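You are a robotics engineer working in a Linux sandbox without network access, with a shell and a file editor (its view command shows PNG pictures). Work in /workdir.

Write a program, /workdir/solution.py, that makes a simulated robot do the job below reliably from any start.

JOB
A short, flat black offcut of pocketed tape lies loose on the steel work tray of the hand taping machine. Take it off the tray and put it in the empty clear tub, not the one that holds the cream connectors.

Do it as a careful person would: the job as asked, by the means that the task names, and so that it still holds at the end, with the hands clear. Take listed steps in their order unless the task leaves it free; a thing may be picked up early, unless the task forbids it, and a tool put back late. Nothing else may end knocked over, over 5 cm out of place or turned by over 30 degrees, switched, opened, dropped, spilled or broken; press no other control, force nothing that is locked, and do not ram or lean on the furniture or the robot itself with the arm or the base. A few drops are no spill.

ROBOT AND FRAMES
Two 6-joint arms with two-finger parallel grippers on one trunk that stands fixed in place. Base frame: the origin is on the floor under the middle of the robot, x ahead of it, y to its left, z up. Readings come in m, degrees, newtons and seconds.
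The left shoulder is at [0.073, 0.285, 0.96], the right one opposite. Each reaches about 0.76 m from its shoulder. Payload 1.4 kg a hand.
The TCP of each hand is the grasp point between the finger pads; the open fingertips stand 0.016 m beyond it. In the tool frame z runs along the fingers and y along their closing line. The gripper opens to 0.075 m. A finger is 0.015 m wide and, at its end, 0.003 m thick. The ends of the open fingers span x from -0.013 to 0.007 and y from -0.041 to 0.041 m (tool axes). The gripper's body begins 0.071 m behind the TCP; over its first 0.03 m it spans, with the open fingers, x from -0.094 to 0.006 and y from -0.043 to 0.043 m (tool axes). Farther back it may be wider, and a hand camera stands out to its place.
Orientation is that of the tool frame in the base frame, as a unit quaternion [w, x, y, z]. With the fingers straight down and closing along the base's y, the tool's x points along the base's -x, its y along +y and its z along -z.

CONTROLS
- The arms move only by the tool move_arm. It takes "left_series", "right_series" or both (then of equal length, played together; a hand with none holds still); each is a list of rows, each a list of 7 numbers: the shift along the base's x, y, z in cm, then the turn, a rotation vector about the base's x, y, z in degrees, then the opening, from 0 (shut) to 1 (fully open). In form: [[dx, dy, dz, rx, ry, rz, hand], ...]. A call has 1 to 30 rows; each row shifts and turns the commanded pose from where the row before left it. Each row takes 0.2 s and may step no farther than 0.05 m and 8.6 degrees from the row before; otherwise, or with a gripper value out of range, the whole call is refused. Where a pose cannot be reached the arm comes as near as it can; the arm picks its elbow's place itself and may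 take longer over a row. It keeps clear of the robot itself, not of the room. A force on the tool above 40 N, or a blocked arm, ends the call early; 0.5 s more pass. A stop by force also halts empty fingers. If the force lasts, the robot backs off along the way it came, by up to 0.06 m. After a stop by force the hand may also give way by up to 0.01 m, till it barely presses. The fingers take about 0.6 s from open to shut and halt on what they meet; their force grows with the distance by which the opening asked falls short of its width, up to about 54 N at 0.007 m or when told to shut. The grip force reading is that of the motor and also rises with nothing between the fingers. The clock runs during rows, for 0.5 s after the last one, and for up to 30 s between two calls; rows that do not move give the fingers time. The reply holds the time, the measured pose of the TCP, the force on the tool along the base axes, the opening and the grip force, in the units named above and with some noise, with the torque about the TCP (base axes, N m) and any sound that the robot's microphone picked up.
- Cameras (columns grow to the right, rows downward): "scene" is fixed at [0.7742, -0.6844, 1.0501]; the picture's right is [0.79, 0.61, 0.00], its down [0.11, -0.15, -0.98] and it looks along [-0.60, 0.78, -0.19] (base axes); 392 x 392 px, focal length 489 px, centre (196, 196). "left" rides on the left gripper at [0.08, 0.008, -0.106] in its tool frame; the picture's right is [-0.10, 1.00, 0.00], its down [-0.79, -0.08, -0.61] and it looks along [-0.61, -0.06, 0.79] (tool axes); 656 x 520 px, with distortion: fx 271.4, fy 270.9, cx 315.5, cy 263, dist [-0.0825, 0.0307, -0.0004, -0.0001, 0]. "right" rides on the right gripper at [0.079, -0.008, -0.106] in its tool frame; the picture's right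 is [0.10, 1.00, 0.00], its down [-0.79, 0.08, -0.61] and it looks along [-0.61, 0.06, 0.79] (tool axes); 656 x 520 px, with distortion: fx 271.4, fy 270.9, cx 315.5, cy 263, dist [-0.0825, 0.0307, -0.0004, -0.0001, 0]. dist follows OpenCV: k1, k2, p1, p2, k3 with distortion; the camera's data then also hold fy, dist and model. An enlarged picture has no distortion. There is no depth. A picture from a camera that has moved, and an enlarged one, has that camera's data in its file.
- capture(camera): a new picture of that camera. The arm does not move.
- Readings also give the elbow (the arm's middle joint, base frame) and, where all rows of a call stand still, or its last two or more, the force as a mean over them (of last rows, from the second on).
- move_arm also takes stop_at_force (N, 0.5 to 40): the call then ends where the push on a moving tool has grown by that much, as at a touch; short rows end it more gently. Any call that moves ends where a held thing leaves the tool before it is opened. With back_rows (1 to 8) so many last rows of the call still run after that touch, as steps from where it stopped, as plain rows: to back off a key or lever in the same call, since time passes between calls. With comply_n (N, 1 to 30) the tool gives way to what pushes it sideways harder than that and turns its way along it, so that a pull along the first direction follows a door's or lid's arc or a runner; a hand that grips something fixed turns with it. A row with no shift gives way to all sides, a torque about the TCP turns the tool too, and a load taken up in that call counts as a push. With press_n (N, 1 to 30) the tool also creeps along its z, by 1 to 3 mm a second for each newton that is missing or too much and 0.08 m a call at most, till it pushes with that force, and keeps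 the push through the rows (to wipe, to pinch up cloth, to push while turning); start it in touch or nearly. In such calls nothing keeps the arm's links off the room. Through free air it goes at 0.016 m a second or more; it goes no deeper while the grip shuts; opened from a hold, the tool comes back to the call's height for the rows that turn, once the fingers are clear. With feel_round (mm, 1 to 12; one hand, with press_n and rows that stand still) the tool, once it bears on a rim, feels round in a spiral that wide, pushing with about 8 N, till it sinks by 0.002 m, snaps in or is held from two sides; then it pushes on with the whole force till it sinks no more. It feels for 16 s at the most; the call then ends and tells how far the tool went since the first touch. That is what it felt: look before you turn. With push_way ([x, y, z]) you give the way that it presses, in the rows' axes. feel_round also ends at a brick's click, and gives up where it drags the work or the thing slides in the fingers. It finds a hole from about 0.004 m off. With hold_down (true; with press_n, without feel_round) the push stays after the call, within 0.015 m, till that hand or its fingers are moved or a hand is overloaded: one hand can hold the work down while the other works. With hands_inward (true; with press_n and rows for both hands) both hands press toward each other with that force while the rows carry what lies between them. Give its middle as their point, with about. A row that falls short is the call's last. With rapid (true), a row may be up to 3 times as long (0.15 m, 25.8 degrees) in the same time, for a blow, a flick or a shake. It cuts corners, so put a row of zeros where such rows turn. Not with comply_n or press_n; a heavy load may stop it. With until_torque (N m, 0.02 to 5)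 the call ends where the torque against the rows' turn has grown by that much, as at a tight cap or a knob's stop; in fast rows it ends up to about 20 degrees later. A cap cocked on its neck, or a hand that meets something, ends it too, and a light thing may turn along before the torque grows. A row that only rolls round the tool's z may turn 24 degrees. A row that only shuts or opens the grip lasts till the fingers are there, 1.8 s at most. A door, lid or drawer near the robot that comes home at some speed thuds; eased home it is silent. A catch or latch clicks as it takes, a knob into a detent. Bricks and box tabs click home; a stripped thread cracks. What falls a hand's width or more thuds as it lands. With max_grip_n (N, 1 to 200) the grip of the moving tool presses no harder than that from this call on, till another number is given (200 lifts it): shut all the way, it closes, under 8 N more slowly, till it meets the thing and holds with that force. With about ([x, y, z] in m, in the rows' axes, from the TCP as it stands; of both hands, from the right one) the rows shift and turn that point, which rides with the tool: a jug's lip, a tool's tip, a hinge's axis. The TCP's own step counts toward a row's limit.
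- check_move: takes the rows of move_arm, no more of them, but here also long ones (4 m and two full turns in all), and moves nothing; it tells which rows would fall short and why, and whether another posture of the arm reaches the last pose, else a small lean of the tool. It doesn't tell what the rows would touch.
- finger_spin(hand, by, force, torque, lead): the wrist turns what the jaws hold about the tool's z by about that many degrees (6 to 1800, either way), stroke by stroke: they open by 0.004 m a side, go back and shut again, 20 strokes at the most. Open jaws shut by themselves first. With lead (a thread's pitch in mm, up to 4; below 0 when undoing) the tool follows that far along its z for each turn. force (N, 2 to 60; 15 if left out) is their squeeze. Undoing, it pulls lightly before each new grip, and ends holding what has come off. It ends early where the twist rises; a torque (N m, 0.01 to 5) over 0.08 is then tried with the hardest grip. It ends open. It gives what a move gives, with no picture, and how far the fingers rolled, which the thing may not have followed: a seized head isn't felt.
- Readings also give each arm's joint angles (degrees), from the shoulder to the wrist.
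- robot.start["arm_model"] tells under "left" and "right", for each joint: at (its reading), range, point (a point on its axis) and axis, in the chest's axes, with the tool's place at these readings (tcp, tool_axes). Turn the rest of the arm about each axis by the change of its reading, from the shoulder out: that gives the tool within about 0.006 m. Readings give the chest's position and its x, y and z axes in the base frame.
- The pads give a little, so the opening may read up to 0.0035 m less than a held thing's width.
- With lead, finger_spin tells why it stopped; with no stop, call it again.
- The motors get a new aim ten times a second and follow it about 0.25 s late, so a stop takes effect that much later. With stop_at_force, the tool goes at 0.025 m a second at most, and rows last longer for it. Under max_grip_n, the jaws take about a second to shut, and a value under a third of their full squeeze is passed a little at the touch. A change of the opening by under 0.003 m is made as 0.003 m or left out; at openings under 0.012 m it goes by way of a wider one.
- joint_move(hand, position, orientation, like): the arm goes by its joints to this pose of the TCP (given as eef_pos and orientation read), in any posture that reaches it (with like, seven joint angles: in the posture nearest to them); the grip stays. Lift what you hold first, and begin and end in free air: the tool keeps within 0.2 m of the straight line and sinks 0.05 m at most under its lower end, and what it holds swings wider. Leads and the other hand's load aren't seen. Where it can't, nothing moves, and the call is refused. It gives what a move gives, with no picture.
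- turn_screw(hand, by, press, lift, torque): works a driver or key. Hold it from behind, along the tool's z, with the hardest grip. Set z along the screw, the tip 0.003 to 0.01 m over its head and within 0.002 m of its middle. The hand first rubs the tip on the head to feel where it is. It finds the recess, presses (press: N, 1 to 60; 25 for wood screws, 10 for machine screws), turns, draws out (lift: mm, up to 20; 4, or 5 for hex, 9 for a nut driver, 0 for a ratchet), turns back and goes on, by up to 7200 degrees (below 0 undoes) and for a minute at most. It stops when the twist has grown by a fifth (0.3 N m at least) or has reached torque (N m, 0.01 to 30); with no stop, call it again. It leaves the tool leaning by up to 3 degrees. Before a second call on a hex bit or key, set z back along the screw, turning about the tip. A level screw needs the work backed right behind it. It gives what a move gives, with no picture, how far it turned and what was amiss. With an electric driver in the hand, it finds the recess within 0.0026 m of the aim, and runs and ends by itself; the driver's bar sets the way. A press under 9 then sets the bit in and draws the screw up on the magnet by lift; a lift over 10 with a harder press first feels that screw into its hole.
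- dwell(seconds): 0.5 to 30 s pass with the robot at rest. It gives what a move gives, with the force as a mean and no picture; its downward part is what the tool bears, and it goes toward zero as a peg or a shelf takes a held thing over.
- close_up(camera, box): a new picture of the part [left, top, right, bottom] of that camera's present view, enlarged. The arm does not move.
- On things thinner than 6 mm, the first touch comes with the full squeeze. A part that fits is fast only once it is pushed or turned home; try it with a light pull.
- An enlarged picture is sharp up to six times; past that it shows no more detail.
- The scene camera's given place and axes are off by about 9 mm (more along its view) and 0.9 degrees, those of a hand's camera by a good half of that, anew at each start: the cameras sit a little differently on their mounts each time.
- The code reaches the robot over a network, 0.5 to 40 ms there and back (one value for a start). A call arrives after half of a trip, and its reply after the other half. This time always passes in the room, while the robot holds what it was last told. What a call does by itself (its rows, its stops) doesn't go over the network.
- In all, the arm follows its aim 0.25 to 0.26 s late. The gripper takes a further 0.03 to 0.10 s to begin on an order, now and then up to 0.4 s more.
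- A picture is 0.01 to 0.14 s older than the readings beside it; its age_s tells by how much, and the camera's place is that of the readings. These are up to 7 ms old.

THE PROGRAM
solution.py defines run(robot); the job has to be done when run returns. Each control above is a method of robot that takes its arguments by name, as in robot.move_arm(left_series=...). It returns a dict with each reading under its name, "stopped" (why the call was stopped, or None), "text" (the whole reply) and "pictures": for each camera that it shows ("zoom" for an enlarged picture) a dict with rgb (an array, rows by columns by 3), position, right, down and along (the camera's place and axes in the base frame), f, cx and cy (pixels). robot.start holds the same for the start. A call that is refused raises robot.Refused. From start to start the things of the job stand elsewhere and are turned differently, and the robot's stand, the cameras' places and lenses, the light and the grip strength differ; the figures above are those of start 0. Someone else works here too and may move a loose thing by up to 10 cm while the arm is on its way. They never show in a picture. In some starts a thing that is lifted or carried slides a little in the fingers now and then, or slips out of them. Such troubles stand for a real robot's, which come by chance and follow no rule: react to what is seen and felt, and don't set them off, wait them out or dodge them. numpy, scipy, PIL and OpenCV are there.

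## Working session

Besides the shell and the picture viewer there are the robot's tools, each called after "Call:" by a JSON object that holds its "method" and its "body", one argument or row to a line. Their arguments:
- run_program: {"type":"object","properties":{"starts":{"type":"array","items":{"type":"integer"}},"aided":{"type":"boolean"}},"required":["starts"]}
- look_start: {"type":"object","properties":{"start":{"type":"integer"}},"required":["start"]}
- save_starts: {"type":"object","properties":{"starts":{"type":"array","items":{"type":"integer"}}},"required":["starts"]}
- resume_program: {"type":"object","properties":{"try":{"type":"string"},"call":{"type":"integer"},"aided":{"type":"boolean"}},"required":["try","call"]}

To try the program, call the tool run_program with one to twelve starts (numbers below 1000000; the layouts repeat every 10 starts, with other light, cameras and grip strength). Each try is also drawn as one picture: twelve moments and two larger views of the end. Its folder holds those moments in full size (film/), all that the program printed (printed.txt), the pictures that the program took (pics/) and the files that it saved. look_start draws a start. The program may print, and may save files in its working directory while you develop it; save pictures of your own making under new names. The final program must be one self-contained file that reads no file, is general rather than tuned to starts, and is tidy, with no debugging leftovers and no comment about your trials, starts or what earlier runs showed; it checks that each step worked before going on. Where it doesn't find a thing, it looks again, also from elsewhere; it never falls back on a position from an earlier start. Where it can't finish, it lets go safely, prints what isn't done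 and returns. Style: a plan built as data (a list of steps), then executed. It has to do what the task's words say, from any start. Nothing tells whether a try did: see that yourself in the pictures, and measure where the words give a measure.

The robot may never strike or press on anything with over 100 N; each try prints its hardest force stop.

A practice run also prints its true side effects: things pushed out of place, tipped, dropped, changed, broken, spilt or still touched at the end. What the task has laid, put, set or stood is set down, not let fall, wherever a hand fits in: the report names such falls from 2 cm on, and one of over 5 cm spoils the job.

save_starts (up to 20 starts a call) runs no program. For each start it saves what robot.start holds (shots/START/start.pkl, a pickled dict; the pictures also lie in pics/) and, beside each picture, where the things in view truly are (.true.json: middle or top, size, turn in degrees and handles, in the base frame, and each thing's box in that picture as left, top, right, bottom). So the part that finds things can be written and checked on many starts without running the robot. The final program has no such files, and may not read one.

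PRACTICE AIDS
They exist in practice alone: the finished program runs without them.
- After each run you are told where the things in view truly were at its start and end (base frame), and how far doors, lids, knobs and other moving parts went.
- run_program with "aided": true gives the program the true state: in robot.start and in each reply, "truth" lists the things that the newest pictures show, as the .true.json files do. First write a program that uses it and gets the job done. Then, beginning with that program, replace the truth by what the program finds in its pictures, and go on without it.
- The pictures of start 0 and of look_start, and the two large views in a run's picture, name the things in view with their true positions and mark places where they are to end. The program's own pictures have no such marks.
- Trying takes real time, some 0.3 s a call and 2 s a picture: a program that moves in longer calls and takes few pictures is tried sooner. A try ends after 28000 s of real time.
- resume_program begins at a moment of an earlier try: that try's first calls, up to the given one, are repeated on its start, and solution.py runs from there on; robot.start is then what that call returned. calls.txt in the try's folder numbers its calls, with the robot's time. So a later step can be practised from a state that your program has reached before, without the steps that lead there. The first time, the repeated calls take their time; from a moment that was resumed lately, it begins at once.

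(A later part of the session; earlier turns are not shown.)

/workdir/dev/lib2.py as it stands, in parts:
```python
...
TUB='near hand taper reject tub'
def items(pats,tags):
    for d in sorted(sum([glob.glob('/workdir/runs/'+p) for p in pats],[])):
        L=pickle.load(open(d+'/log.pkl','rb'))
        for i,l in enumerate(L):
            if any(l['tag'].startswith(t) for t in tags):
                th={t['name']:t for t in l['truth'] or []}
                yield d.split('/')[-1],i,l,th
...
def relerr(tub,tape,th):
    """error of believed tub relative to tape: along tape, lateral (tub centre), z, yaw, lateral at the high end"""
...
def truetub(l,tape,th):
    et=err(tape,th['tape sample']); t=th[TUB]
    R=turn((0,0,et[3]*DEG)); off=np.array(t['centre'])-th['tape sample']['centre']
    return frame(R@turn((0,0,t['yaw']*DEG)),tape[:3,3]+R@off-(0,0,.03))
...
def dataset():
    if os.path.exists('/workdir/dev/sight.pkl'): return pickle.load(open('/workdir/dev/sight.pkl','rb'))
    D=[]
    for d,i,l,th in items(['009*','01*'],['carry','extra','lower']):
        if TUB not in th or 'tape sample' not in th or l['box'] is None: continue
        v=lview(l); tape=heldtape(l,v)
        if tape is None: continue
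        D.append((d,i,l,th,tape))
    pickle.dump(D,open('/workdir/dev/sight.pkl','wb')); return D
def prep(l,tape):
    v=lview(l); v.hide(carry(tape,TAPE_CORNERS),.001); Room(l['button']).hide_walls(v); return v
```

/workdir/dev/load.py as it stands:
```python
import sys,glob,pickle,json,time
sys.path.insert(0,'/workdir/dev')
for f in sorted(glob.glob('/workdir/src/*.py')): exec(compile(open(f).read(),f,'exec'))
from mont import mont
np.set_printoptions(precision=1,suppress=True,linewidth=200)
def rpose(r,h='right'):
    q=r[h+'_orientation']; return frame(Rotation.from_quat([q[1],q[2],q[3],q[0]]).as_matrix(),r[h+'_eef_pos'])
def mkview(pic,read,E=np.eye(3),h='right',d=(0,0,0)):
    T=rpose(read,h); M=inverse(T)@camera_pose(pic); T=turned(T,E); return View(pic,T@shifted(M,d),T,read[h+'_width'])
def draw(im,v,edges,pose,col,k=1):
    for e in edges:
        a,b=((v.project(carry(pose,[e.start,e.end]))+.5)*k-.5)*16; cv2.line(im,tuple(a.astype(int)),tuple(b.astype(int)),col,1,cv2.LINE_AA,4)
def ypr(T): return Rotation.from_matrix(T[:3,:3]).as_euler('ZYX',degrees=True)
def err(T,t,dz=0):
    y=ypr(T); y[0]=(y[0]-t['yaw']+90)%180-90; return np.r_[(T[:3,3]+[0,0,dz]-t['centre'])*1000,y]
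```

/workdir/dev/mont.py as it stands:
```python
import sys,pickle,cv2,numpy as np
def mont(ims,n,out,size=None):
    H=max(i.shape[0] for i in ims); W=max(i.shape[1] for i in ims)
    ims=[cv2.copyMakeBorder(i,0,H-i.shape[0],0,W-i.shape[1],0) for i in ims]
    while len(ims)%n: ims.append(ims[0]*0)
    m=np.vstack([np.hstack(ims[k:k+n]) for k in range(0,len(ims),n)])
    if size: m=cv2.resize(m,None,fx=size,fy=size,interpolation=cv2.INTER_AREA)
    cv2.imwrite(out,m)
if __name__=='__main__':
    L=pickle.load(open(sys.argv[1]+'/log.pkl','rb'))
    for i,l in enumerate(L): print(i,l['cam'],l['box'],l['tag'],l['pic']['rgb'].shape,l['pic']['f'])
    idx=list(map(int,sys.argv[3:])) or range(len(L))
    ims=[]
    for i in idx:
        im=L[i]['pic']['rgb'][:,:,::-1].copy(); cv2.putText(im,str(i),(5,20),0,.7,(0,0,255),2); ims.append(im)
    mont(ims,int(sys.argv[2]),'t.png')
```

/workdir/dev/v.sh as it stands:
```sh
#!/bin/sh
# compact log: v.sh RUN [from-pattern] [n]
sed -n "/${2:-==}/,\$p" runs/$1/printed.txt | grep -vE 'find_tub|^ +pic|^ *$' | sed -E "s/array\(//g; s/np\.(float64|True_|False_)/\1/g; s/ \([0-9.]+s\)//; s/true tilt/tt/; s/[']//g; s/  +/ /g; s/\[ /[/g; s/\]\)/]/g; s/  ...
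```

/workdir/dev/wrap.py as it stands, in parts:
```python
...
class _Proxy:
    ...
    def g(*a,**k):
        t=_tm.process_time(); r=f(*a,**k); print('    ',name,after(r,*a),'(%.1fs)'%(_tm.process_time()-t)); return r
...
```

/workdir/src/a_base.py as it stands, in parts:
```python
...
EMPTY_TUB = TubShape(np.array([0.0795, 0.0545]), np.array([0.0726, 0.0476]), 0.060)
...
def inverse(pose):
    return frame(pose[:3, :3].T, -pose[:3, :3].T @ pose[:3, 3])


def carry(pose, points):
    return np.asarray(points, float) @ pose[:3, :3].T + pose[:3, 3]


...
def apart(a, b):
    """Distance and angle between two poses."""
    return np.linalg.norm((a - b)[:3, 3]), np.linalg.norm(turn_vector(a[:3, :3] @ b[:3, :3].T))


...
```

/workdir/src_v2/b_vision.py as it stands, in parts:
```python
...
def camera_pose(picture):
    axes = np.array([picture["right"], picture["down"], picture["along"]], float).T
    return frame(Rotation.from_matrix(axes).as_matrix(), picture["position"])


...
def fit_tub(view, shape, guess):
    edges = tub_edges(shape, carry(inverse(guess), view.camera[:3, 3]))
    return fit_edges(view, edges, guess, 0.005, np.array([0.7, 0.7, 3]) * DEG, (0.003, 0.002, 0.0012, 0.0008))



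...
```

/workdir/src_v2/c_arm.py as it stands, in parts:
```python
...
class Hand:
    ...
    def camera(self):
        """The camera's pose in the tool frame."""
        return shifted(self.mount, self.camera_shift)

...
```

Call:
{"method": "run_program", "body": {
  "starts": [41,42,43,44,45,48],
  "aided": true
}}

```text
start 41: the program ran to its end; ended at 60 s after 40 calls; force stops 0; side effects: none; picture: runs/011_start41/film.png
truly, at the start (base frame, m): tape sample middle [0.427, -0.08, 0.739], turned 103.0 degrees; near hand taper reject tub middle [0.573, -0.095, 0.766], turned -98.0 degrees; near hand taper feed button middle [0.248, -0.04, 0.718], slid to -0.0 (shut 0.0, open 0.004); bent-pin connector middle [0.468, 0.12, 0.747], turned -83.0 degrees; bent-pin connector middle [0.468, 0.158, 0.747], turned -84.0 degrees; connector middle [0.463, 0.199, 0.747], turned -84.0 degrees; connector feed tub middle [0.49, 0.18, 0.758], turned -86.0 degrees; connector middle [0.461, 0.238, 0.747], turned -77.0 degrees; bent-pin connector middle [0.519, 0.123, 0.747], turned -95.0 degrees; bent-pin connector middle [0.516, 0.162, 0.747], turned -91.0 degrees; connector middle [0.512, 0.203, 0.747], turned -86.0 degrees; connector middle [0.511, 0.241, 0.747], turned -77.0 degrees
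truly, at the end (base frame, m): tape sample middle [0.572, -0.096, 0.762], turned 52.0 degrees; near hand taper reject tub middle [0.571, -0.097, 0.766], turned -99.0 degrees; bent-pin connector middle [0.468, 0.12, 0.747], turned -83.0 degrees; bent-pin connector middle [0.519, 0.123, 0.747], turned -95.0 degrees; bent-pin connector middle [0.468, 0.158, 0.747], turned -84.0 degrees; bent-pin connector middle [0.516, 0.162, 0.747], turned -91.0 degrees; connector feed tub middle [0.49, 0.18, 0.758], turned -86.0 degrees; near hand taper feed button middle [0.248, -0.04, 0.718], slid to -0.0 (shut 0.0, open 0.004); connector middle [0.463, 0.199, 0.747], turned -84.0 degrees; connector middle [0.512, 0.203, 0.747], turned -86.0 degrees; connector middle [0.461, 0.238, 0.747], turned -77.0 degrees; connector middle [0.511, 0.241, 0.747], turned -77.0 degrees
truly, parts that move: near hand taper feed button slides from 0 (shut) to 4 (open) mm: -0 at the start, -0 to -0 on the way, -0 at the end
w 34.2 0.1  
      mv r 7 t=54.8 cmd [ 2.5  1.4 80.8] [ 0.5 -0.9  0. ] pos [585.9 -65.8 850.5] F [1.0, 1.1, -2.4] w 34.2 0.2  
      mv r 3 t=55.9 cmd [ 0.7  2.7 12.8] [ 0.1 -0.8  0. ] pos [588.4 -63.3 863.8] F [5.1, 2.4, -3.1] w 34.2 0.1  
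== check that it lies in the tub
    pic 13 [137, 0, 656, 411]
     find_tape ('err[ 4.4  3.5  2.2 -0.8 15.  23.2] true tilt 14', '0.61 0.68') (0.2s)
     find_tub ('err[ 5.8  5.8 -0.3 -0.5  0.  -0.3] true tilt 0', '0.52 0.63') (0.2s)
     find_tub ('err[ 1.9  1.6  3.4 -0.3 -0.   0.1] true tilt 0', '0.59 0.59') (0.2s)
     find_tub ('err[ 0.9  0.4  4.6 -0.6 -0.   0.3] true tilt 0', '0.60 0.59') (0.2s)
     see_tub (np.True_, 'err[ 0.9  0.4  4.6 -0.6 -0.   0.3] true tilt 0') (0.6s)
     lies_in (np.True_, 'low wall -3.3 z -4.5 | high wall 1.8 z 37.1..51.7 | ypr [150.9  15.1  23.5]') (0.0s)
      mv r 15 t=60.3 cmd [-145.2   30.8   93.8] [ 20.8  30.6 -46.4] pos [447. -35. 958.] F [1.2, -0.1, -1.6] w 34.2 0.1  
Done: the offcut lies in the empty tub.

start 42: the program ran to its end; ended at 53 s after 39 calls; force stops 0; side effects: none; picture: runs/011_start42/film.png
truly, at the start (base frame, m): tape sample middle [0.445, -0.024, 0.739], turned -64.0 degrees; near hand taper reject tub middle [0.58, 0.024, 0.766], turned 101.0 degrees; near hand taper feed button middle [0.248, -0.04, 0.718], slid to -0.0 (shut 0.0, open 0.004); bent-pin connector middle [0.468, 0.189, 0.747], turned -83.0 degrees; bent-pin connector middle [0.468, 0.227, 0.747], turned -84.0 degrees; connector middle [0.463, 0.268, 0.747], turned -84.0 degrees; connector feed tub middle [0.49, 0.249, 0.758], turned -86.0 degrees; bent-pin connector middle [0.519, 0.192, 0.747], turned -95.0 degrees; connector middle [0.461, 0.307, 0.747], turned -77.0 degrees; bent-pin connector middle [0.516, 0.231, 0.747], turned -91.0 degrees; connector middle [0.512, 0.272, 0.747], turned -86.0 degrees; connector middle [0.511, 0.31, 0.747], turned -77.0 degrees
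truly, at the end (base frame, m): tape sample middle [0.572, 0.035, 0.762], turned -49.0 degrees; near hand taper reject tub middle [0.571, 0.036, 0.766], turned 101.0 degrees; near hand taper feed button middle [0.248, -0.04, 0.718], slid to -0.0 (shut 0.0, open 0.004); bent-pin connector middle [0.468, 0.189, 0.747], turned -83.0 degrees; bent-pin connector middle [0.519, 0.192, 0.747], turned -95.0 degrees; bent-pin connector middle [0.468, 0.227, 0.747], turned -84.0 degrees; connector middle [0.463, 0.268, 0.747], turned -84.0 degrees; connector middle [0.461, 0.307, 0.747], turned -77.0 degrees; bent-pin connector middle [0.516, 0.231, 0.747], turned -91.0 degrees; connector feed tub middle [0.49, 0.249, 0.758], turned -86.0 degrees; connector middle [0.512, 0.272, 0.747], turned -86.0 degrees; connector middle [0.511, 0.31, 0.747], turned -77.0 degrees
truly, parts that move: near hand taper feed button slides from 0 (shut) to 4 (open) mm: -0 at the start, -0 to -0 on the way, -0 at the end
2s)
== release it
      mv r 3 t=46.8 cmd [0. 0. 0.] [0. 0. 0.] pos [586.   16.8 802.9] F [-2.6, -0.8, 1.1] w 34.2 0.0  
      mv r 7 t=48.7 cmd [ 4.3  2.8 83.7] [ 0.8 -1.3 -0. ] pos [587.7  17.7 866.5] F [1.6, 1.3, -2.2] w 34.2 0.0  
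== check that it lies in the tub
    pic 13 [7, 0, 532, 416]
     find_tape ('err[  5.3  11.1   8.4  -2.4  17.5 -21.8] true tilt 14', '0.62 0.67') (0.2s)
     find_tub ('err[ 4.4  8.8  9.6 -2.1  0.1 -0.1] true tilt 0', '0.59 0.56') (0.2s)
     find_tub ('err[-2.2 15.2 14.6  1.  -0.5  0.2] true tilt 0', '0.56 0.61') (0.2s)
     find_tub ('err[-3.  16.4 15.4  0.3 -0.3  0.5] true tilt 0', '0.62 0.63') (0.2s)
     see_tub (np.True_, 'err[-3.  16.4 15.4  0.3 -0.3  0.5] true tilt 0') (0.6s)
     lies_in (np.True_, 'low wall -6.4 z -12.5 | high wall 5.3 z 36.9..50.7 | ypr [ 27.2  18.  -22.1]') (0.0s)
      mv r 13 t=52.6 cmd [-150.   -57.9   96.2] [-11.3  26.4  48.7] pos [439.2 -36.6 968.7] F [6.7, 4.8, 2.8] w 34.2 0.0  
Done: the offcut lies in the empty tub.

start 43: the program ran to its end; ended at 72 s after 50 calls; force stops 0; side effects: none; picture: runs/011_start43/film.png
truly, at the start (base frame, m): tape sample middle [0.432, -0.013, 0.739], turned 59.0 degrees; near hand taper reject tub middle [0.575, -0.046, 0.766], turned -93.0 degrees; near hand taper feed button middle [0.248, -0.04, 0.718], slid to -0.0 (shut 0.0, open 0.004); bent-pin connector middle [0.468, 0.119, 0.747], turned -83.0 degrees; bent-pin connector middle [0.468, 0.157, 0.747], turned -84.0 degrees; connector middle [0.463, 0.198, 0.747], turned -84.0 degrees; connector feed tub middle [0.49, 0.179, 0.758], turned -86.0 degrees; connector middle [0.461, 0.237, 0.747], turned -77.0 degrees; bent-pin connector middle [0.519, 0.122, 0.747], turned -95.0 degrees; bent-pin connector middle [0.516, 0.161, 0.747], turned -91.0 degrees; connector middle [0.512, 0.202, 0.747], turned -86.0 degrees; connector middle [0.511, 0.24, 0.747], turned -77.0 degrees
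truly, at the end (base frame, m): tape sample middle [0.577, -0.047, 0.762], turned 58.0 degrees; near hand taper reject tub middle [0.575, -0.049, 0.766], turned -92.0 degrees; bent-pin connector middle [0.468, 0.119, 0.747], turned -83.0 degrees; bent-pin connector middle [0.519, 0.122, 0.747], turned -95.0 degrees; bent-pin connector middle [0.468, 0.157, 0.747], turned -84.0 degrees; bent-pin connector middle [0.516, 0.161, 0.747], turned -91.0 degrees; connector feed tub middle [0.49, 0.179, 0.758], turned -86.0 degrees; near hand taper feed button middle [0.248, -0.04, 0.718], slid to -0.0 (shut 0.0, open 0.004); connector middle [0.463, 0.198, 0.747], turned -84.0 degrees; connector middle [0.512, 0.202, 0.747], turned -86.0 degrees; connector middle [0.461, 0.237, 0.747], turned -77.0 degrees; connector middle [0.511, 0.24, 0.747], turned -77.0 degrees
truly, parts that move: near hand taper feed button slides from 0 (shut) to 4 (open) mm: -0 at the start, -0 to -0 on the way, -0 at the end
0 0.1  
      mv r 8 t=66.8 cmd [ 5.4  2.7 89.2] [ 0.7 -1.4  0. ] pos [588.1 -25.9 848.2] F [0.0, -0.1, -2.4] w 34.0 0.0  
      mv r 2 t=67.8 cmd [ 1.3  1.2 11.5] [ 0.6 -0.5  0.1] pos [590.2 -26.  859.6] F [-0.2, -0.2, -2.1] w 34.0 0.0  
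== check that it lies in the tub
    pic 19 [88, 0, 613, 416]
     find_tape ('err[ 5.6  1.3  2.5 -0.2 13.4 12.6] true tilt 14', '0.65 0.68') (0.3s)
     find_tub ('err[ 9.9  8.1 -1.8 -0.2  0.3 -0.5] true tilt 0', '0.51 0.65') (0.2s)
     find_tub ('err[ 5.5  1.4  2.2 -1.4  0.5 -0.3] true tilt 0', '0.56 0.65') (0.2s)
     find_tub ('err[ 4.5 -3.9  3.8 -0.5  0.1  0.1] true tilt 0', '0.65 0.65') (0.2s)
     see_tub (np.True_, 'err[ 4.5 -3.9  3.8 -0.5  0.1  0.1] true tilt 0') (0.6s)
     lies_in (np.True_, 'low wall -1.7 z 0.6 | high wall 4.4 z 38.1..48.9 | ypr [150.2  13.6  12.7]') (0.0s)
      mv r 16 t=72.5 cmd [-145.1  -16.4   96.7] [ -0.6  35.8 -53.9] pos [449.2 -42.  966.3] F [-1.3, -1.5, -2.3] w 34.0 0.0  
Done: the offcut lies in the empty tub.

start 44: the program ran to its end; ended at 56 s after 37 calls; force stops 0; side effects: none; picture: runs/011_start44/film.png
truly, at the start (base frame, m): tape sample middle [0.45, -0.093, 0.739], turned -90.0 degrees; near hand taper reject tub middle [0.567, -0.099, 0.766], turned 104.0 degrees; near hand taper feed button middle [0.248, -0.09, 0.718], slid to -0.0 (shut 0.0, open 0.004); bent-pin connector middle [0.468, 0.095, 0.747], turned -84.0 degrees; bent-pin connector middle [0.468, 0.057, 0.747], turned -83.0 degrees; connector middle [0.463, 0.136, 0.747], turned -84.0 degrees; connector middle [0.461, 0.175, 0.747], turned -77.0 degrees; connector feed tub middle [0.49, 0.117, 0.758], turned -86.0 degrees; bent-pin connector middle [0.516, 0.099, 0.747], turned -91.0 degrees; bent-pin connector middle [0.519, 0.06, 0.747], turned -95.0 degrees; connector middle [0.512, 0.14, 0.747], turned -86.0 degrees; connector middle [0.511, 0.178, 0.747], turned -77.0 degrees
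truly, at the end (base frame, m): tape sample middle [0.562, -0.1, 0.762], turned -104.0 degrees; near hand taper reject tub middle [0.561, -0.101, 0.766], turned 105.0 degrees; bent-pin connector middle [0.468, 0.057, 0.747], turned -83.0 degrees; bent-pin connector middle [0.519, 0.06, 0.747], turned -95.0 degrees; bent-pin connector middle [0.468, 0.095, 0.747], turned -84.0 degrees; bent-pin connector middle [0.516, 0.099, 0.747], turned -91.0 degrees; connector feed tub middle [0.49, 0.117, 0.758], turned -86.0 degrees; connector middle [0.463, 0.136, 0.747], turned -84.0 degrees; near hand taper feed button middle [0.248, -0.09, 0.718], slid to -0.0 (shut 0.0, open 0.004); connector middle [0.512, 0.14, 0.747], turned -86.0 degrees; connector middle [0.461, 0.175, 0.747], turned -77.0 degrees; connector middle [0.511, 0.178, 0.747], turned -77.0 degrees; near hand taper sealing head middle [0.33, 0.58, 0.774], slid to -0.0 (shut 0.0, open 0.011)
truly, parts that move: near hand taper feed button slides from 0 (shut) to 4 (open) mm: -0 at the start, -0 to -0 on the way, -0 at the end; near hand taper sealing head slides from 0 (shut) to 11 (open) mm: -0 at the start, -0 to -0 on the way, -0 at the end
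 0.1  
      mv r 9 t=49.6 cmd [  6.3   2.2 100.9] [ 0.6 -1.7 -0. ] pos [563.4 -86.6 855.9] F [5.2, 2.1, -2.3] w 34.2 0.1  
      mv r 3 t=50.8 cmd [ 1.8  3.2 11.6] [ 0.3 -1.1  0.2] pos [566.3 -84.1 868.1] F [0.5, 0.3, -1.5] w 34.2 0.1  
== check that it lies in the tub
    pic 13 [75, 0, 600, 416]
     find_tape ('err[ 2.  -3.5 -1.6  0.6 12.8  5.9] true tilt 14', '0.76 0.68') (0.3s)
     find_tub ('err[ 1.6 -5.2 -3.   1.3 -0.   0.1] true tilt 0', '0.56 0.65') (0.2s)
     find_tub ('err[ 1.2 -4.6 -2.6  0.6  0.2  0.1] true tilt 0', '0.56 0.67') (0.2s)
     find_tub ('err[ 1.4 -7.5 -1.4  0.8  0.   0.5] true tilt 0', '0.55 0.63') (0.2s)
     see_tub (np.True_, 'err[ 1.2 -4.6 -2.6  0.6  0.2  0.1] true tilt 0') (0.6s)
     lies_in (np.True_, 'low wall -1.0 z 4.9 | high wall -1.1 z 41.0..49.2 | ypr [151.   13.    5.9]') (0.0s)
      mv r 19 t=56.0 cmd [-123.5   -9.1   98.4] [-12.7  30.4 -72.2] pos [444.7 -93.7 971.7] F [-1.9, -2.1, -2.0] w 34.2 0.1  
Done: the offcut lies in the empty tub.

start 45: the program ran to its end; ended at 104 s after 69 calls; force stops 0; side effects: none; picture: runs/011_start45/film.png
truly, at the start (base frame, m): tape sample middle [0.464, -0.087, 0.739], turned -105.0 degrees; near hand taper reject tub middle [0.579, -0.079, 0.766], turned -101.0 degrees; near hand taper feed button middle [0.248, -0.04, 0.718], slid to -0.0 (shut 0.0, open 0.004); bent-pin connector middle [0.468, 0.114, 0.747], turned -83.0 degrees; bent-pin connector middle [0.468, 0.152, 0.747], turned -84.0 degrees; connector middle [0.463, 0.193, 0.747], turned -84.0 degrees; connector feed tub middle [0.49, 0.174, 0.758], turned -86.0 degrees; connector middle [0.461, 0.232, 0.747], turned -77.0 degrees; bent-pin connector middle [0.519, 0.117, 0.747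], turned -95.0 degrees; bent-pin connector middle [0.516, 0.156, 0.747], turned -91.0 degrees; connector middle [0.512, 0.197, 0.747], turned -86.0 degrees; connector middle [0.511, 0.235, 0.747], turned -77.0 degrees
truly, at the end (base frame, m): tape sample middle [0.573, -0.061, 0.762], turned 106.0 degrees; near hand taper reject tub middle [0.572, -0.06, 0.766], turned -104.0 degrees; bent-pin connector middle [0.468, 0.114, 0.747], turned -83.0 degrees; bent-pin connector middle [0.519, 0.117, 0.747], turned -95.0 degrees; bent-pin connector middle [0.468, 0.152, 0.747], turned -84.0 degrees; bent-pin connector middle [0.516, 0.156, 0.747], turned -91.0 degrees; connector feed tub middle [0.49, 0.174, 0.758], turned -86.0 degrees; near hand taper feed button middle [0.248, -0.04, 0.718], slid to -0.0 (shut 0.0, open 0.004); connector middle [0.463, 0.193, 0.747], turned -84.0 degrees; connector middle [0.512, 0.197, 0.747], turned -86.0 degrees; connector middle [0.461, 0.232, 0.747], turned -77.0 degrees; connector middle [0.511, 0.235, 0.747], turned -77.0 degrees
truly, parts that move: near hand taper feed button slides from 0 (shut) to 4 (open) mm: -0 at the start, -0 to -0 on the way, -0 at the end
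, 180. ])) (0.3s)
== release it
      mv r 3 t=97.4 cmd [0. 0. 0.] [0. 0. 0.] pos [571.  -81.9 789. ] F [-3.7, -2.2, 0.6] w 34.2 0.0  
      mv r 8 t=99.6 cmd [ 5.1  2.4 89.3] [ 0.7 -1.4 -0. ] pos [570.5 -81.9 858.3] F [0.5, -0.2, -1.6] w 34.2 0.0  
== check that it lies in the tub
    pic 22 [113, 0, 535, 334]
     find_tape ('err[  2.8   4.5   5.3  -0.1  14.7 -19.8] true tilt 14', '0.65 0.77') (0.3s)
     find_tub ('err[3.7 6.2 4.5 0.6 0.1 0.2] true tilt 0', '0.58 0.63') (0.2s)
     find_tub ('err[3.  6.4 5.5 0.3 0.1 0.4] true tilt 0', '0.59 0.63') (0.2s)
     find_tub ('err[ 0.8  7.7  7.5 -0.2  0.  -0.2] true tilt 0', '0.54 0.60') (0.2s)
     see_tub (np.True_, 'err[3.  6.4 5.5 0.3 0.1 0.4] true tilt 0') (0.6s)
     lies_in (np.True_, 'low wall -0.7 z -1.3 | high wall -0.5 z 39.5..53.0 | ypr [ 29.5  14.8 -20.2]') (0.0s)
      mv r 16 t=104.2 cmd [-132.7   55.3   98.7] [-1.7 18.3 73.4] pos [442.6 -26.  970. ] F [-3.7, -1.9, -2.0] w 34.2 0.2  
Done: the offcut lies in the empty tub.

start 48: the program ran to its end; ended at 66 s after 40 calls; force stops 0; side effects: none; picture: runs/011_start48/film.png
truly, at the start (base frame, m): tape sample middle [0.462, -0.065, 0.739], turned -77.0 degrees; near hand taper reject tub middle [0.575, 0.023, 0.766], turned -93.0 degrees; near hand taper feed button middle [0.248, -0.04, 0.718], slid to -0.0 (shut 0.0, open 0.004); bent-pin connector middle [0.468, 0.188, 0.747], turned -83.0 degrees; bent-pin connector middle [0.468, 0.226, 0.747], turned -84.0 degrees; connector middle [0.463, 0.267, 0.747], turned -84.0 degrees; connector feed tub middle [0.49, 0.248, 0.758], turned -86.0 degrees; bent-pin connector middle [0.519, 0.191, 0.747], turned -95.0 degrees; connector middle [0.461, 0.306, 0.747], turned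 -77.0 degrees; bent-pin connector middle [0.516, 0.23, 0.747], turned -91.0 degrees; connector middle [0.512, 0.271, 0.747], turned -86.0 degrees; connector middle [0.511, 0.309, 0.747], turned -77.0 degrees
truly, at the end (base frame, m): tape sample middle [0.582, 0.021, 0.762], turned 118.0 degrees; near hand taper reject tub middle [0.583, 0.02, 0.766], turned -92.0 degrees; near hand taper feed button middle [0.248, -0.04, 0.718], slid to -0.0 (shut 0.0, open 0.004); bent-pin connector middle [0.468, 0.188, 0.747], turned -83.0 degrees; bent-pin connector middle [0.519, 0.191, 0.747], turned -95.0 degrees; bent-pin connector middle [0.468, 0.226, 0.747], turned -84.0 degrees; bent-pin connector middle [0.516, 0.23, 0.747], turned -91.0 degrees; connector middle [0.463, 0.267, 0.747], turned -84.0 degrees; connector middle [0.461, 0.306, 0.747], turned -77.0 degrees; connector feed tub middle [0.49, 0.248, 0.758], turned -86.0 degrees; connector middle [0.512, 0.271, 0.747], turned -86.0 degrees; connector middle [0.511, 0.309, 0.747], turned -77.0 degrees
truly, parts that move: near hand taper feed button slides from 0 (shut) to 4 (open) mm: -0 at the start, -0 to -0 on the way, -0 at the end
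.1 0.0  
      mv r 8 t=58.5 cmd [ 4.7  2.3 92.5] [ 0.6 -1.2  0. ] pos [588.5  13.7 851.5] F [9.7, 4.6, -1.4] w 34.1 0.0  
      mv r 2 t=59.5 cmd [-3.   1.3 10.2] [0.5 0.4 0.2] pos [586.2  14.8 859. ] F [9.2, 3.6, -1.7] w 34.1 0.0  
== check that it lies in the tub
    pic 13 [234, 0, 629, 313]
     find_tape ('err[ 7.8  5.3 -0.3  1.1 13.6 25. ] true tilt 14', '0.63 0.91') (0.2s)
     find_tub ('err[ 7.1  6.4  0.   1.3 -0.1 -0.1] true tilt 0', '0.46 0.82') (0.2s)
     find_tub ('err[ 7.2  6.   0.3  1.1 -0.1 -0.2] true tilt 0', '0.46 0.82') (0.2s)
     find_tub ('err[ 7.4  3.5  1.2  1.   0.3 -0.2] true tilt 0', '0.48 0.82') (0.2s)
     see_tub (np.True_, 'err[ 7.4  3.5  1.2  1.   0.3 -0.2] true tilt 0') (0.5s)
     lies_in (np.True_, 'low wall 0.7 z -2.3 | high wall -2.1 z 36.3..51.4 | ypr [-149.9   14.    25. ]') (0.0s)
      mv r 26 t=66.1 cmd [-141.2  -61.    93.4] [ -18.4   45.1 -103.9] pos [449.  -46.3 959.4] F [4.1, 1.9, 0.2] w 34.1 0.0  
Done: the offcut lies in the empty tub.
```

```bash
cd /workdir && grep -H Setback runs/011*/printed.txt; for s in 41 42 43 44 45 48; do echo $s; grep look_into runs/011_start$s/printed.txt | cut -c20-130; done; dev/v.sh 011_start43 'lower one' 22;  dev/v.sh 011_start45 'lower one' 22
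```

```text
runs/011_start43/printed.txt:Setback in 'line up over the offcut': the offcut is no longer where it was
runs/011_start45/printed.txt:Setback in 'lower one end into the tub': the offcut's low end did not go into the tub
runs/011_start45/printed.txt:Setback in 'seat it under the rim': the offcut did not go under the rim
41
('low wall -14.4 z 81.3 | high wall 4.5 z 125.9..140.4 | ypr [152.5  16.2  23.6]', 'tip', array([-39.6,   0.7, 
('low wall -6.2 z 41.2 | high wall -1.2 z 84.4..98.9 | ypr [152.5  15.6  23.6]', 'tip', array([-39.6,   0.7,  -
('low wall 4.2 z 4.5 | high wall -6.2 z 48.0..62.7 | ypr [152.6  15.8  24.1]', 'tip', array([-39.6,   0.7,  -0.
42
('low wall -14.7 z 81.3 | high wall 5.0 z 125.1..139.8 | ypr [ 27.4  15.9 -24.1]', 'tip', array([-39.6,   0.6, 
('low wall -6.2 z 38.5 | high wall 1.7 z 83.2..97.5 | ypr [ 28.   16.2 -23.1]', 'tip', array([-39.5,   0.6,  -0
('low wall 4.1 z 1.4 | high wall -5.8 z 43.7..58.3 | ypr [ 27.7  15.3 -23.8]', 'tip', array([-39.5,   0.6,  -0.
43
('low wall -17.8 z 80.4 | high wall 11.5 z 127.1..137.6 | ypr [153.3  17.   12.2]', 'tip', array([-31.3,   0.6,
('low wall -9.1 z 44.7 | high wall 0.9 z 89.3..99.7 | ypr [152.6  16.2  11.9]', 'tip', array([-31.4,   0.6,   0
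('low wall 2.6 z 7.7 | high wall -5.4 z 46.2..56.9 | ypr [152.   13.9  12.3]', 'tip', array([-31.3,   0.6,   0.
44
('low wall -14.8 z 73.3 | high wall 7.1 z 123.2..131.8 | ypr [152.5  18.2   7.4]', 'tip', array([-30.2,  -0.5, 
('low wall -7.4 z 40.5 | high wall 0.5 z 84.6..93.4 | ypr [152.6  16.    7.8]', 'tip', array([-30.2,  -0.5,  -0
('low wall 2.2 z 4.3 | high wall -5.3 z 48.3..57.4 | ypr [152.4  15.9   8.6]', 'tip', array([-30.2,  -0.5,  -0.
45
('low wall -10.7 z 88.2 | high wall 3.4 z 130.7..143.2 | ypr [ 26.8  15.4 -17.7]', 'tip', array([-30.5,  -0.5, 
('low wall -3.9 z 68.0 | high wall -0.9 z 83.4..95.7 | ypr [ 29.1   5.5 -15.7]', 'tip', array([-30.6,  -0.5,  -
('low wall -4.0 z 68.1 | high wall -4.1 z 110.8..121.3 | ypr [152.3  15.5  11.9]', 'tip', array([-30.7,  -0.5, 
('low wall -9.0 z 43.5 | high wall 0.7 z 87.2..97.6 | ypr [152.7  15.8  11.9]', 'tip', array([-30.8,  -0.5,  -0
('low wall -2.7 z 5.4 | high wall -4.7 z 64.8..75.3 | ypr [153.6  21.8  13. ]', 'tip', array([-30.6,  -0.5,  -0
('low wall -13.5 z 79.1 | high wall 4.0 z 124.1..137.4 | ypr [ 27.1  16.3 -20. ]', 'tip', array([-30.6,  -0.5, 
('low wall -6.5 z 41.1 | high wall -0.7 z 85.3..98.5 | ypr [ 27.9  16.1 -19.8]', 'tip', array([-30.6,  -0.5,   
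('low wall 4.0 z 1.6 | high wall -5.7 z 43.7..57.1 | ypr [ 27.7  15.2 -20.1]', 'tip', array([-30.5,  -0.5,   0.
48
('low wall -13.6 z 67.4 | high wall 1.8 z 111.0..125.4 | ypr [-152.9   15.8   23.2]', 'tip', array([0.5, 0.6, 2
('low wall -8.7 z 47.2 | high wall -2.8 z 91.6..106.1 | ypr [-152.5   16.1   23.7]', 'tip', array([0.4, 0.6, 2.
('low wall 4.7 z 5.1 | high wall -8.1 z 47.0..61.8 | ypr [-152.5   15.2   24.2]', 'tip', array([0.4, 0.6, 1.9])
== lower one end into the tub
 mv r 8 t=51.7 cmd [32.7 59.9 -4.2] [0. -1.4 -0.6] pos [601.7 -7.1 864.9] F [-5.5, -4.1, -0.1] 
 find_tape (err[2.8 5.7 1.7 -0.2 -17.3 -12.9] tt 20, 0.61 0.75)
 look_into_tub (low wall -17.8 z 80.4 | high wall 11.5 z 127.1..137.6 | ypr [153.3 17. 12.2], tip, [-31.3, 0.6, 0.2], [0.4, 20.4, 180. ])
 mv r 4 t=53.3 cmd [-1.1 -6.1 -6.2] [-0.9 0.9 -0.8] pos [604.4 -10.3 864. ] F [2.2, 1.6, 1.5] 
 mv r 6 t=55.1 cmd [-9.3 -6.3 -33.6] [0.3 0.1 0.1] pos [591.1 -20.4 812.5] F [5.6, 3.2, -1.5] 
 mv r 3 t=56.2 cmd [3.7 3.1 14.3] [0.7 -1.2 0.3] pos [594. -19.5 820.8] F [-0.4, 0.5, -2.5] 
 mv r 2 t=57.2 cmd [0.4 3. 6. ] [0.3 -0.5 0.3] pos [595.2 -17.1 827.8] F [0.8, 0.7, -2.4] 
 find_tape (err[3.8 3.6 2.8 0.1 16.4 12.7] tt 19, 0.60 0.75)
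 look_into_tub (low wall -9.1 z 44.7 | high wall 0.9 z 89.3..99.7 | ypr [152.6 16.2 11.9], tip, [-31.4, 0.6, 0.2], [0.4, 20.5, 180. ])
== seat it under the rim
 mv r 5 t=59.0 cmd [-4.5 -7.4 -22.3] [-0.6 0.4 -0.4] pos [592.2 -19.5 815.4] F [5.0, 2.9, 0.0] 
 mv r 5 t=60.5 cmd [-4.9 -4.2 -23. ] [-0.4 0.9 0.1] pos [589.4 -24.1 801.9] F [1.6, 1.2, 1.1] 
 mv r 4 t=61.9 cmd [-4.1 -0.9 -16.2] [-0.3 0.9 0.4] pos [586.6 -23.9 789.2] F [-4.4, -1.3, 1.5] 
 mv r 3 t=63.0 cmd [1.5 -1.9 -7.5] [-0.3 -0.2 -0.6] pos [589.4 -24.7 786.7] F [-1.2, 0.0, 3.3] 
 find_tape (err[2.7 2.8 0.8 -0.5 14.2 13.2] tt 18, 0.53 0.73)
 look_into_tub (low wall 2.6 z 7.7 | high wall -5.4 z 46.2..56.9 | ypr [152. 13.9 12.3], tip, [-31.3, 0.6, 0.3], [0.3, 22.8, 180. ])
== release it
 mv r 3 t=64.7 cmd [0. 0. 0.] [0. 0. 0.] pos [589.5 -25. 786.5] F [-0.1, 0.5, 2.1] 
 mv r 8 t=66.8 cmd [5.4 2.7 89.2] [0.7 -1.4 0. ] pos [588.1 -25.9 848.2] F [0.0, -0.1, -2.4] 
 mv r 2 t=67.8 cmd [1.3 1.2 11.5] [0.6 -0.5 0.1] pos [590.2 -26. 859.6] F [-0.2, -0.2, -2.1] 
== check that it lies in the tub
== lower one end into the tub
 mv r 7 t=42.7 cmd [23.9 -35.4 28.8] [-15.4 -5.3 -0.9] pos [602.8 -83.6 876.6] F [-12.8, -5.3, -0.8] 
 find_tape (err[16.5 8.9 26.5 -0.7 15.3 -18. ] tt 20, 0.66 0.74)
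 look_into_tub (low wall -10.7 z 88.2 | high wall 3.4 z 130.7..143.2 | ypr [26.8 15.4 -17.7], tip, [-30.5, -0.5, -1. ], [-0.8, 10.8, 180. ])
 mv r 4 t=44.4 cmd [-3.3 -0.8 -5. ] [-0.3 1.1 0.4] pos [600. -86.6 862.1] F [-11.1, -4.8, -1.0] 
 mv r 5 t=45.9 cmd [-7.4 9.3 -28.8] [0.3 -0.3 0.1] pos [596.3 -84.3 829.2] F [11.4, 4.9, 0.3] 
 mv r 2 t=46.9 cmd [-2.5 3.7 4.2] [-0.1 -0.5 0.3] pos [588.7 -82.5 826.2] F [-0.9, -1.5, -1.7] 
 mv r 3 t=48.0 cmd [4. 2.4 4.1] [0.4 -0.8 0.2] pos [592.3 -77.9 837.4] F [-4.8, -4.1, -1.3] 
 find_tape (err[1.2 5.9 4.6 0.7 5.4 -16. ] tt 15, 0.61 0.73)
 look_into_tub (low wall -3.9 z 68.0 | high wall -0.9 z 83.4..95.7 | ypr [29.1 5.5 -15.7], tip, [-30.6, -0.5, -1.2], [0.6, 21.2, 180. ])
Setback in lower one end into the tub: the offcuts low end did not go into the tub
 mv r 2 t=49.1 cmd [1.2 0.6 10.9] [0.1 -0.3 -0. ] pos [595.8 -75.8 855.5] F [-9.6, -5.4, -1.4] 
 mv r 2 t=50.1 cmd [-4.2 -2.1 -13.5] [-0.3 1.4 -0.1] pos [588.5 -80.1 832.1] F [1.5, 0.3, 0.6] 
 mv r 3 t=51.2 cmd [5. 3. 19.6] [0.6 -1.8 -0.1] pos [592.9 -76.8 849.7] F [5.5, 3.1, 1.3] 
== carry it to the empty tub
 choose_placing ([-1, 1], 12, yaw, 57, hold, [-25.3, -0.4, 13.9], [0.6, 21.2, 180. ])
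 sighting_pose ([57.6, 3.5, 16.3], [-129. , 16.1, 12. ])
 mv r 28 t=57.8 cmd [-20.1 7.1 7.4] [-20.4 -16.2 117.6] pos [571.6 -66.7 866.7] F [-4.8, -2.5, 0.9] 
 find_tape (err[11. 14.5 14.8 1.4 24.1 11.6] tt 26, 0.59 0.85)
 see_tub (True_, err[8.3 11.8 4.1 1.3 0.6 -0.8] tt 0)
== lower one end into the tub
 mv r 10 t=62.0 cmd [24.3 26.1 -8.9] [-7.8 4.7 -0.9] pos [598. -37.9 856.9] F [-12.6, -6.1, -0.6] 
```

```bash
cd /workdir && rm dev/sight.pkl; sed -i "s/items(\['009\*','01\*'\]/items(['011*','012*']/; s/ or l\['box'\] is None//" dev/lib2.py; cat > dev/t17.py <<'E'
exec(open('/workdir/dev/lib2.py').read())
for d,i,l,th,tape in dataset():
    v=prep(l,tape); T=truetub(l,tape,th)
    f=fit_tub(v,EMPTY_TUB,T); g=fit_tub(v,EMPTY_TUB,l['tub'])
    eye=carry(inverse(T),v.camera[:3,3])*1000
    print(d[4:],i,l['tag'][:11].ljust(11),'prior',relerr(l['tub'],tape,th),'from prior',relerr(g.pose,tape,th),'%.2f'%g.score,'from true',relerr(f.pose,tape,th),'%.2f %.2f'%(f.score,f.seen),'eye z %.0f'%eye[2])
E
python3 dev/t17.py
```

```text
start41 8 carry it to prior [-4.   0.5 -6.  -0.2  0.7] from prior [-1.   2.3 -1.5 -0.   2.4] 0.52 from true [-0.1  2.7 -0.5 -0.8  3.9] 0.55 0.49 eye z 185
start41 9 extra wide  prior [-3.5  2.4 -2.4 -1.4  4.5] from prior [-1.7  2.8 -1.7 -0.9  4.2] 0.53 from true [-0.4  2.6 -0.9 -0.7  3.7] 0.55 0.49 eye z 185
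start41 10 extra above prior [-1.6  5.  -1.8 -1.5  7.4] from prior [ 0.4  1.4 -1.4  0.   1.3] 0.62 from true [ 1.3  1.1 -0.6 -0.1  1.2] 0.61 0.35 eye z 190
start41 11 lower       prior [-2.6  3.3 -3.1 -1.6  5.7] from prior [ 1.3  1.9 -0.3 -1.5  4.3] 0.58 from true [ 2.7  1.6  0.4 -1.   3.1] 0.60 0.46 eye z 149
start42 8 carry it to prior [-8.4  4.9 -4.5 -0.4  5.6] from prior [-3.  -1.6 -4.2 -1.9  1.3] 0.57 from true [-0.1 -2.3 -2.4 -1.5 -0. ] 0.55 0.57 eye z 177
start42 9 extra wide  prior [ 8.9 -4.6  1.3  0.4 -5.3] from prior [ 8.3 -3.8  0.7 -0.6 -3. ] 0.56 from true [ 0.2 -1.7 -2.5 -1.5  0.7] 0.53 0.57 eye z 177
start42 10 extra above prior [12.8 -3.6  2.5  0.6 -4.5] from prior [ 6.8 -2.   3.9  0.9 -3.4] 0.61 from true [ 0.6 -1.8 -0.8 -0.1 -1.6] 0.52 0.40 eye z 182
start42 11 lower       prior [ 9.2 -2.9  1.   1.  -4.5] from prior [ 6.  -1.8  1.3  1.1 -3.5] 0.53 from true [-0.5 -1.4 -1.  -0.9 -0. ] 0.54 0.54 eye z 139
start43 14 carry it to prior [ 3.3  5.3 -1.9  0.5  4.4] from prior [-0.2  3.5 -1.1  0.2  3.2] 0.50 from true [-1.3  3.5 -1.5  0.3  2.9] 0.48 0.65 eye z 172
start43 15 extra wide  prior [-3.9  4.  -3.   0.1  3.9] from prior [-3.2  4.1 -2.7  0.3  3.6] 0.49 from true [-1.5  3.5 -1.7  0.4  2.8] 0.47 0.65 eye z 172
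start43 16 extra above prior [-2.1  7.3 -4.1 -0.4  8. ] from prior [ 1.   4.  -1.3  0.6  3. ] 0.51 from true [3.5 3.7 0.3 0.2 3.3] 0.56 0.40 eye z 163
start43 17 lower       prior [-3.5  5.2 -5.2 -0.7  6.3] from prior [-2.8  1.6 -1.4  1.3 -0.4] 0.42 from true [-0.2  0.8  0.1  0.6 -0.2] 0.44 0.58 eye z 126
start44 8 carry it to prior [-1.6  1.7 11.6 -0.5  2.5] from prior [ 0.9 -1.4  0.6 -0.3 -1. ] 0.56 from true [-1.2 -1.3 -0.7 -0.  -1.3] 0.62 0.62 eye z 181
start44 9 extra wide  prior [ 0.2 -0.9 -1.1  0.2 -1.3] from prior [-0.2 -1.5 -1.   0.1 -1.6] 0.58 from true [-1.  -1.3 -1.4  0.  -1.3] 0.57 0.61 eye z 180
start44 10 extra above prior [ 2.2 -1.5 -0.5  0.7 -2.6] from prior [ 3.5 -0.   0.1  0.6 -1. ] 0.56 from true [-3.1 -3.5  0.7  0.  -3.5] 0.55 0.41 eye z 161
start44 11 lower       prior [ 0.1 -3.2 -0.9  0.5 -4. ] from prior [ 1.7 -1.1 -0.1  0.3 -1.5] 0.53 from true [ 1.8 -0.9 -0.1  0.2 -1.2] 0.53 0.55 eye z 129
start45 8 carry it to prior [ 7.2 -3.8 -5.9  0.5 -4.6] from prior [ 0.9 -4.4 -1.6 -0.9 -3. ] 0.50 from true [-1.7 -1.5  1.3  0.4 -2.2] 0.37 0.51 eye z 177
start45 9 extra wide  prior [ 21.  -16.4  -2.4  -0.1 -16.2] from prior [ 23.1 -16.7  -1.2  -0.8 -15.4] 0.31 from true [-1.5 -1.3  2.   0.6 -2.3] 0.37 0.51 eye z 177
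start45 10 extra above prior [ 19.6   0.3 -22.7   0.2  -0. ] from prior [ 15.2   0.  -25.2   5.7  -8.9] 0.20 from true [ 1.6 -6.8 -1.5 -2.1 -3.5] 0.56 0.53 eye z 164
start45 11 lower       prior [  8.9 -14.9  -0.8  -1.1 -13.2] from prior [ 4.8 -4.2  1.2 -0.4 -3.6] 0.53 from true [ 0.9 -1.5  0.  -1.2  0.3] 0.53 0.54 eye z 146
start45 12 carry it to prior [ -4.5  -0.4 -11.1  -1.8   2.4] from prior [  4.8   0.3 -10.2  -0.1   0.5] 0.54 from true [ 5.9 -1.4 -7.6  0.2 -1.7] 0.42 0.67 eye z 150
start45 13 extra wide  prior [  3.7   0.  -10.8  -0.1   0.1] from prior [10.8  2.4 -8.1 -0.3  2.8] 0.54 from true [ 6.6  0.2 -8.8  0.1 -0. ] 0.51 0.67 eye z 150
start45 14 extra above prior [-8.8 -0.6 -2.7  0.5 -1.4] from prior [-4.8  0.3 -3.2  1.2 -1.6] 0.46 from true [ 2.4  1.2  0.1 -0.   1.2] 0.60 0.46 eye z 165
start45 15 lower       prior [-8.  -0.  -4.5 -0.  -0. ] from prior [-5.3 -0.5 -2.1  0.6 -1.5] 0.43 from true [ 2.6  0.9  0.5 -0.3  1.4] 0.62 0.54 eye z 139
start45 17 carry it to prior [  1.9 -13.3  -2.4   3.  -17.9] from prior [-0.5 -5.3 -1.5 -0.5 -4.5] 0.53 from true [-1.7 -2.7 -1.8 -1.  -1.2] 0.56 0.61 eye z 168
start45 18 extra wide  prior [ 2.8 -3.8  1.1 -0.4 -3.3] from prior [-0.3 -2.7 -0.3 -0.6 -1.7] 0.51 from true [-1.4 -2.8 -0.8 -0.9 -1.4] 0.52 0.61 eye z 169
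start45 19 extra above prior [ 7.6 -2.9 -0.1 -0.2 -2.7] from prior [ 2.2 -2.9  1.1  0.6 -3.9] 0.56 from true [ 0.5 -3.1 -0.2  0.5 -3.9] 0.56 0.46 eye z 188
start45 20 lower       prior [ 4.9 -4.6  1.2 -0.  -4.6] from prior [ 1.1 -3.  -0.7  0.1 -3.1] 0.57 from true [ 0.6 -3.2 -1.   0.1 -3.4] 0.54 0.57 eye z 152
start48 8 carry it to prior [ 8.7  1.1 -2.5 -1.7  3.9] from prior [ 3.9  3.   1.3 -0.2  3.3] 0.46 from true [ 1.   3.4  0.  -0.9  4.9] 0.45 0.70 eye z 176
start48 9 extra wide  prior [ 0.1  3.2 -1.  -1.7  6. ] from prior [ 0.1  3.3 -0.6 -1.4  5.5] 0.45 from true [ 0.7  3.3 -0.1 -1.   5. ] 0.43 0.70 eye z 176
start48 10 extra above prior [ 1.2  3.2 -1.5 -1.2  5.1] from prior [ 0.1  3.2  0.3 -0.7  4.3] 0.46 from true [ 0.5  3.1  0.5 -0.4  3.7] 0.46 0.65 eye z 156
start48 11 lower       prior [ 0.5  3.2 -0.7 -1.5  5.6] from prior [-1.   2.4  0.1 -0.6  3.4] 0.43 from true [-0.5  2.3  0.2 -0.4  2.8] 0.44 0.65 eye z 136
```

```bash
cd /workdir && cat > dev/t18.py <<'E'
exec(open('/workdir/dev/lib2.py').read())
for d in sorted(glob.glob('runs/011*')):
    L=pickle.load(open(d+'/log.pkl','rb')); out=[]
    M=None
    for i,l in enumerate(L):
        m=inverse(rpose(l['read']))@camera_pose(l['pic'])
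        if M is None: M=m
        out.append('%d:%.1f'%(i,apart(m,M)[0]*1000))
    print(d,' '.join(out))
L=pickle.load(open('runs/011_start45/log.pkl','rb'))
print({k:v for k,v in L[10]['pic'].items() if k!='rgb'})
for i in (8,9,10,11,12,13,14):
    th={t['name']:t for t in L[i]['truth']}; print(i,th['tape sample']['centre'],th['tape sample'].get('tilt'),th[TUB]['centre'],L[i]['tool'][:3,3]*1000, L[i]['pic'].get('age_s'))
E
python3 dev/t18.py; dev/v.sh 011_start45 'carry it' 8; python3 dev/mont.py runs/011_start45 3 8 9 10 11 12 14 >/dev/null
```

```text
runs/011_start41 0:0.0 1:0.1 2:0.2 3:1.2 4:1.2 5:1.3 6:1.2 7:1.1 8:0.3 9:0.3 10:0.7 11:0.6 12:0.7 13:0.8
runs/011_start42 0:0.0 1:0.2 2:0.3 3:0.9 4:0.8 5:0.8 6:0.9 7:1.0 8:0.9 9:1.1 10:1.0 11:0.7 12:0.4 13:0.8
runs/011_start43 0:0.0 1:0.0 2:0.1 3:1.2 4:1.2 5:1.3 6:0.3 7:0.3 8:0.3 9:1.0 10:1.0 11:0.9 12:1.2 13:1.2 14:1.4 15:1.4 16:1.3 17:1.2 18:1.2 19:1.4
runs/011_start44 0:0.0 1:0.0 2:0.1 3:1.0 4:1.0 5:1.4 6:1.2 7:0.9 8:0.9 9:1.0 10:0.8 11:1.0 12:0.9 13:0.6
runs/011_start45 0:0.0 1:0.0 2:0.1 3:0.5 4:0.5 5:0.7 6:0.8 7:1.0 8:1.0 9:0.9 10:1.1 11:0.9 12:0.6 13:0.7 14:0.6 15:0.7 16:0.6 17:1.0 18:1.1 19:1.0 20:1.0 21:1.4 22:1.3
runs/011_start48 0:0.0 1:0.0 2:0.1 3:1.1 4:1.1 5:0.9 6:1.3 7:1.1 8:1.3 9:1.2 10:1.4 11:1.4 12:1.3 13:1.9
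{'position': array([0.5, 0. , 0.9]), 'right': array([0.9, 0.4, 0.3]), 'down': array([-0.1, -0.5,  0.9]), 'along': array([ 0.5, -0.8, -0.4]), 'f': 321.0, 'cx': 392.9, 'cy': 329.0, 'age_s': 0.134}
8 [0.569, -0.026, 0.819] 14 [0.579, -0.079, 0.766] [575.4 -50.9 839.5] 0.135
9 [0.569, -0.026, 0.819] 14 [0.579, -0.079, 0.766] [575.4 -50.9 839.5] 0.128
10 [0.584, -0.069, 0.829] 20 [0.579, -0.079, 0.766] [602.8 -83.6 876.6] 0.134
11 [0.587, -0.06, 0.817] 15 [0.577, -0.07, 0.766] [592.3 -77.9 837.4] 0.131
12 [0.561, -0.087, 0.833] 26 [0.577, -0.07, 0.766] [571.6 -66.7 866.7] 0.109
13 [0.561, -0.087, 0.833] 26 [0.577, -0.07, 0.766] [571.6 -66.7 866.7] 0.129
14 [0.584, -0.063, 0.828] 19 [0.577, -0.07, 0.766] [598.  -37.9 856.9] 0.125
== carry it to the empty tub
 choose_placing ([1, 1], -16, yaw, -77, hold, [-27.9, -0.5, 15. ], [-0.9, 10.9, 180. ])
 sighting_pose ([61.4, 1.1, -5.2], [106.7, -0.2, -15.6])
 mv r 30 t=38.5 cmd [98. -3. 0.4] [12.5 1.8 -144.6] pos [569.5 -50.8 847.8] F [-10.2, -5.1, -0.8] 
 mv r 2 t=39.4 cmd [4.1 -3.2 -8.7] [0.7 -0.1 -4.7] pos [575.4 -50.9 839.5] F [0.5, 0.9, 1.1] 
 find_tape (err[1.6 2.9 6.2 -0.3 -0.3 -15.4] tt 14, 0.67 0.74)
 see_tub (True_, err[10.9 27.7 3.8 -0.4 -0.1 -0. ] tt 0)
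== lower one end into the tub
```

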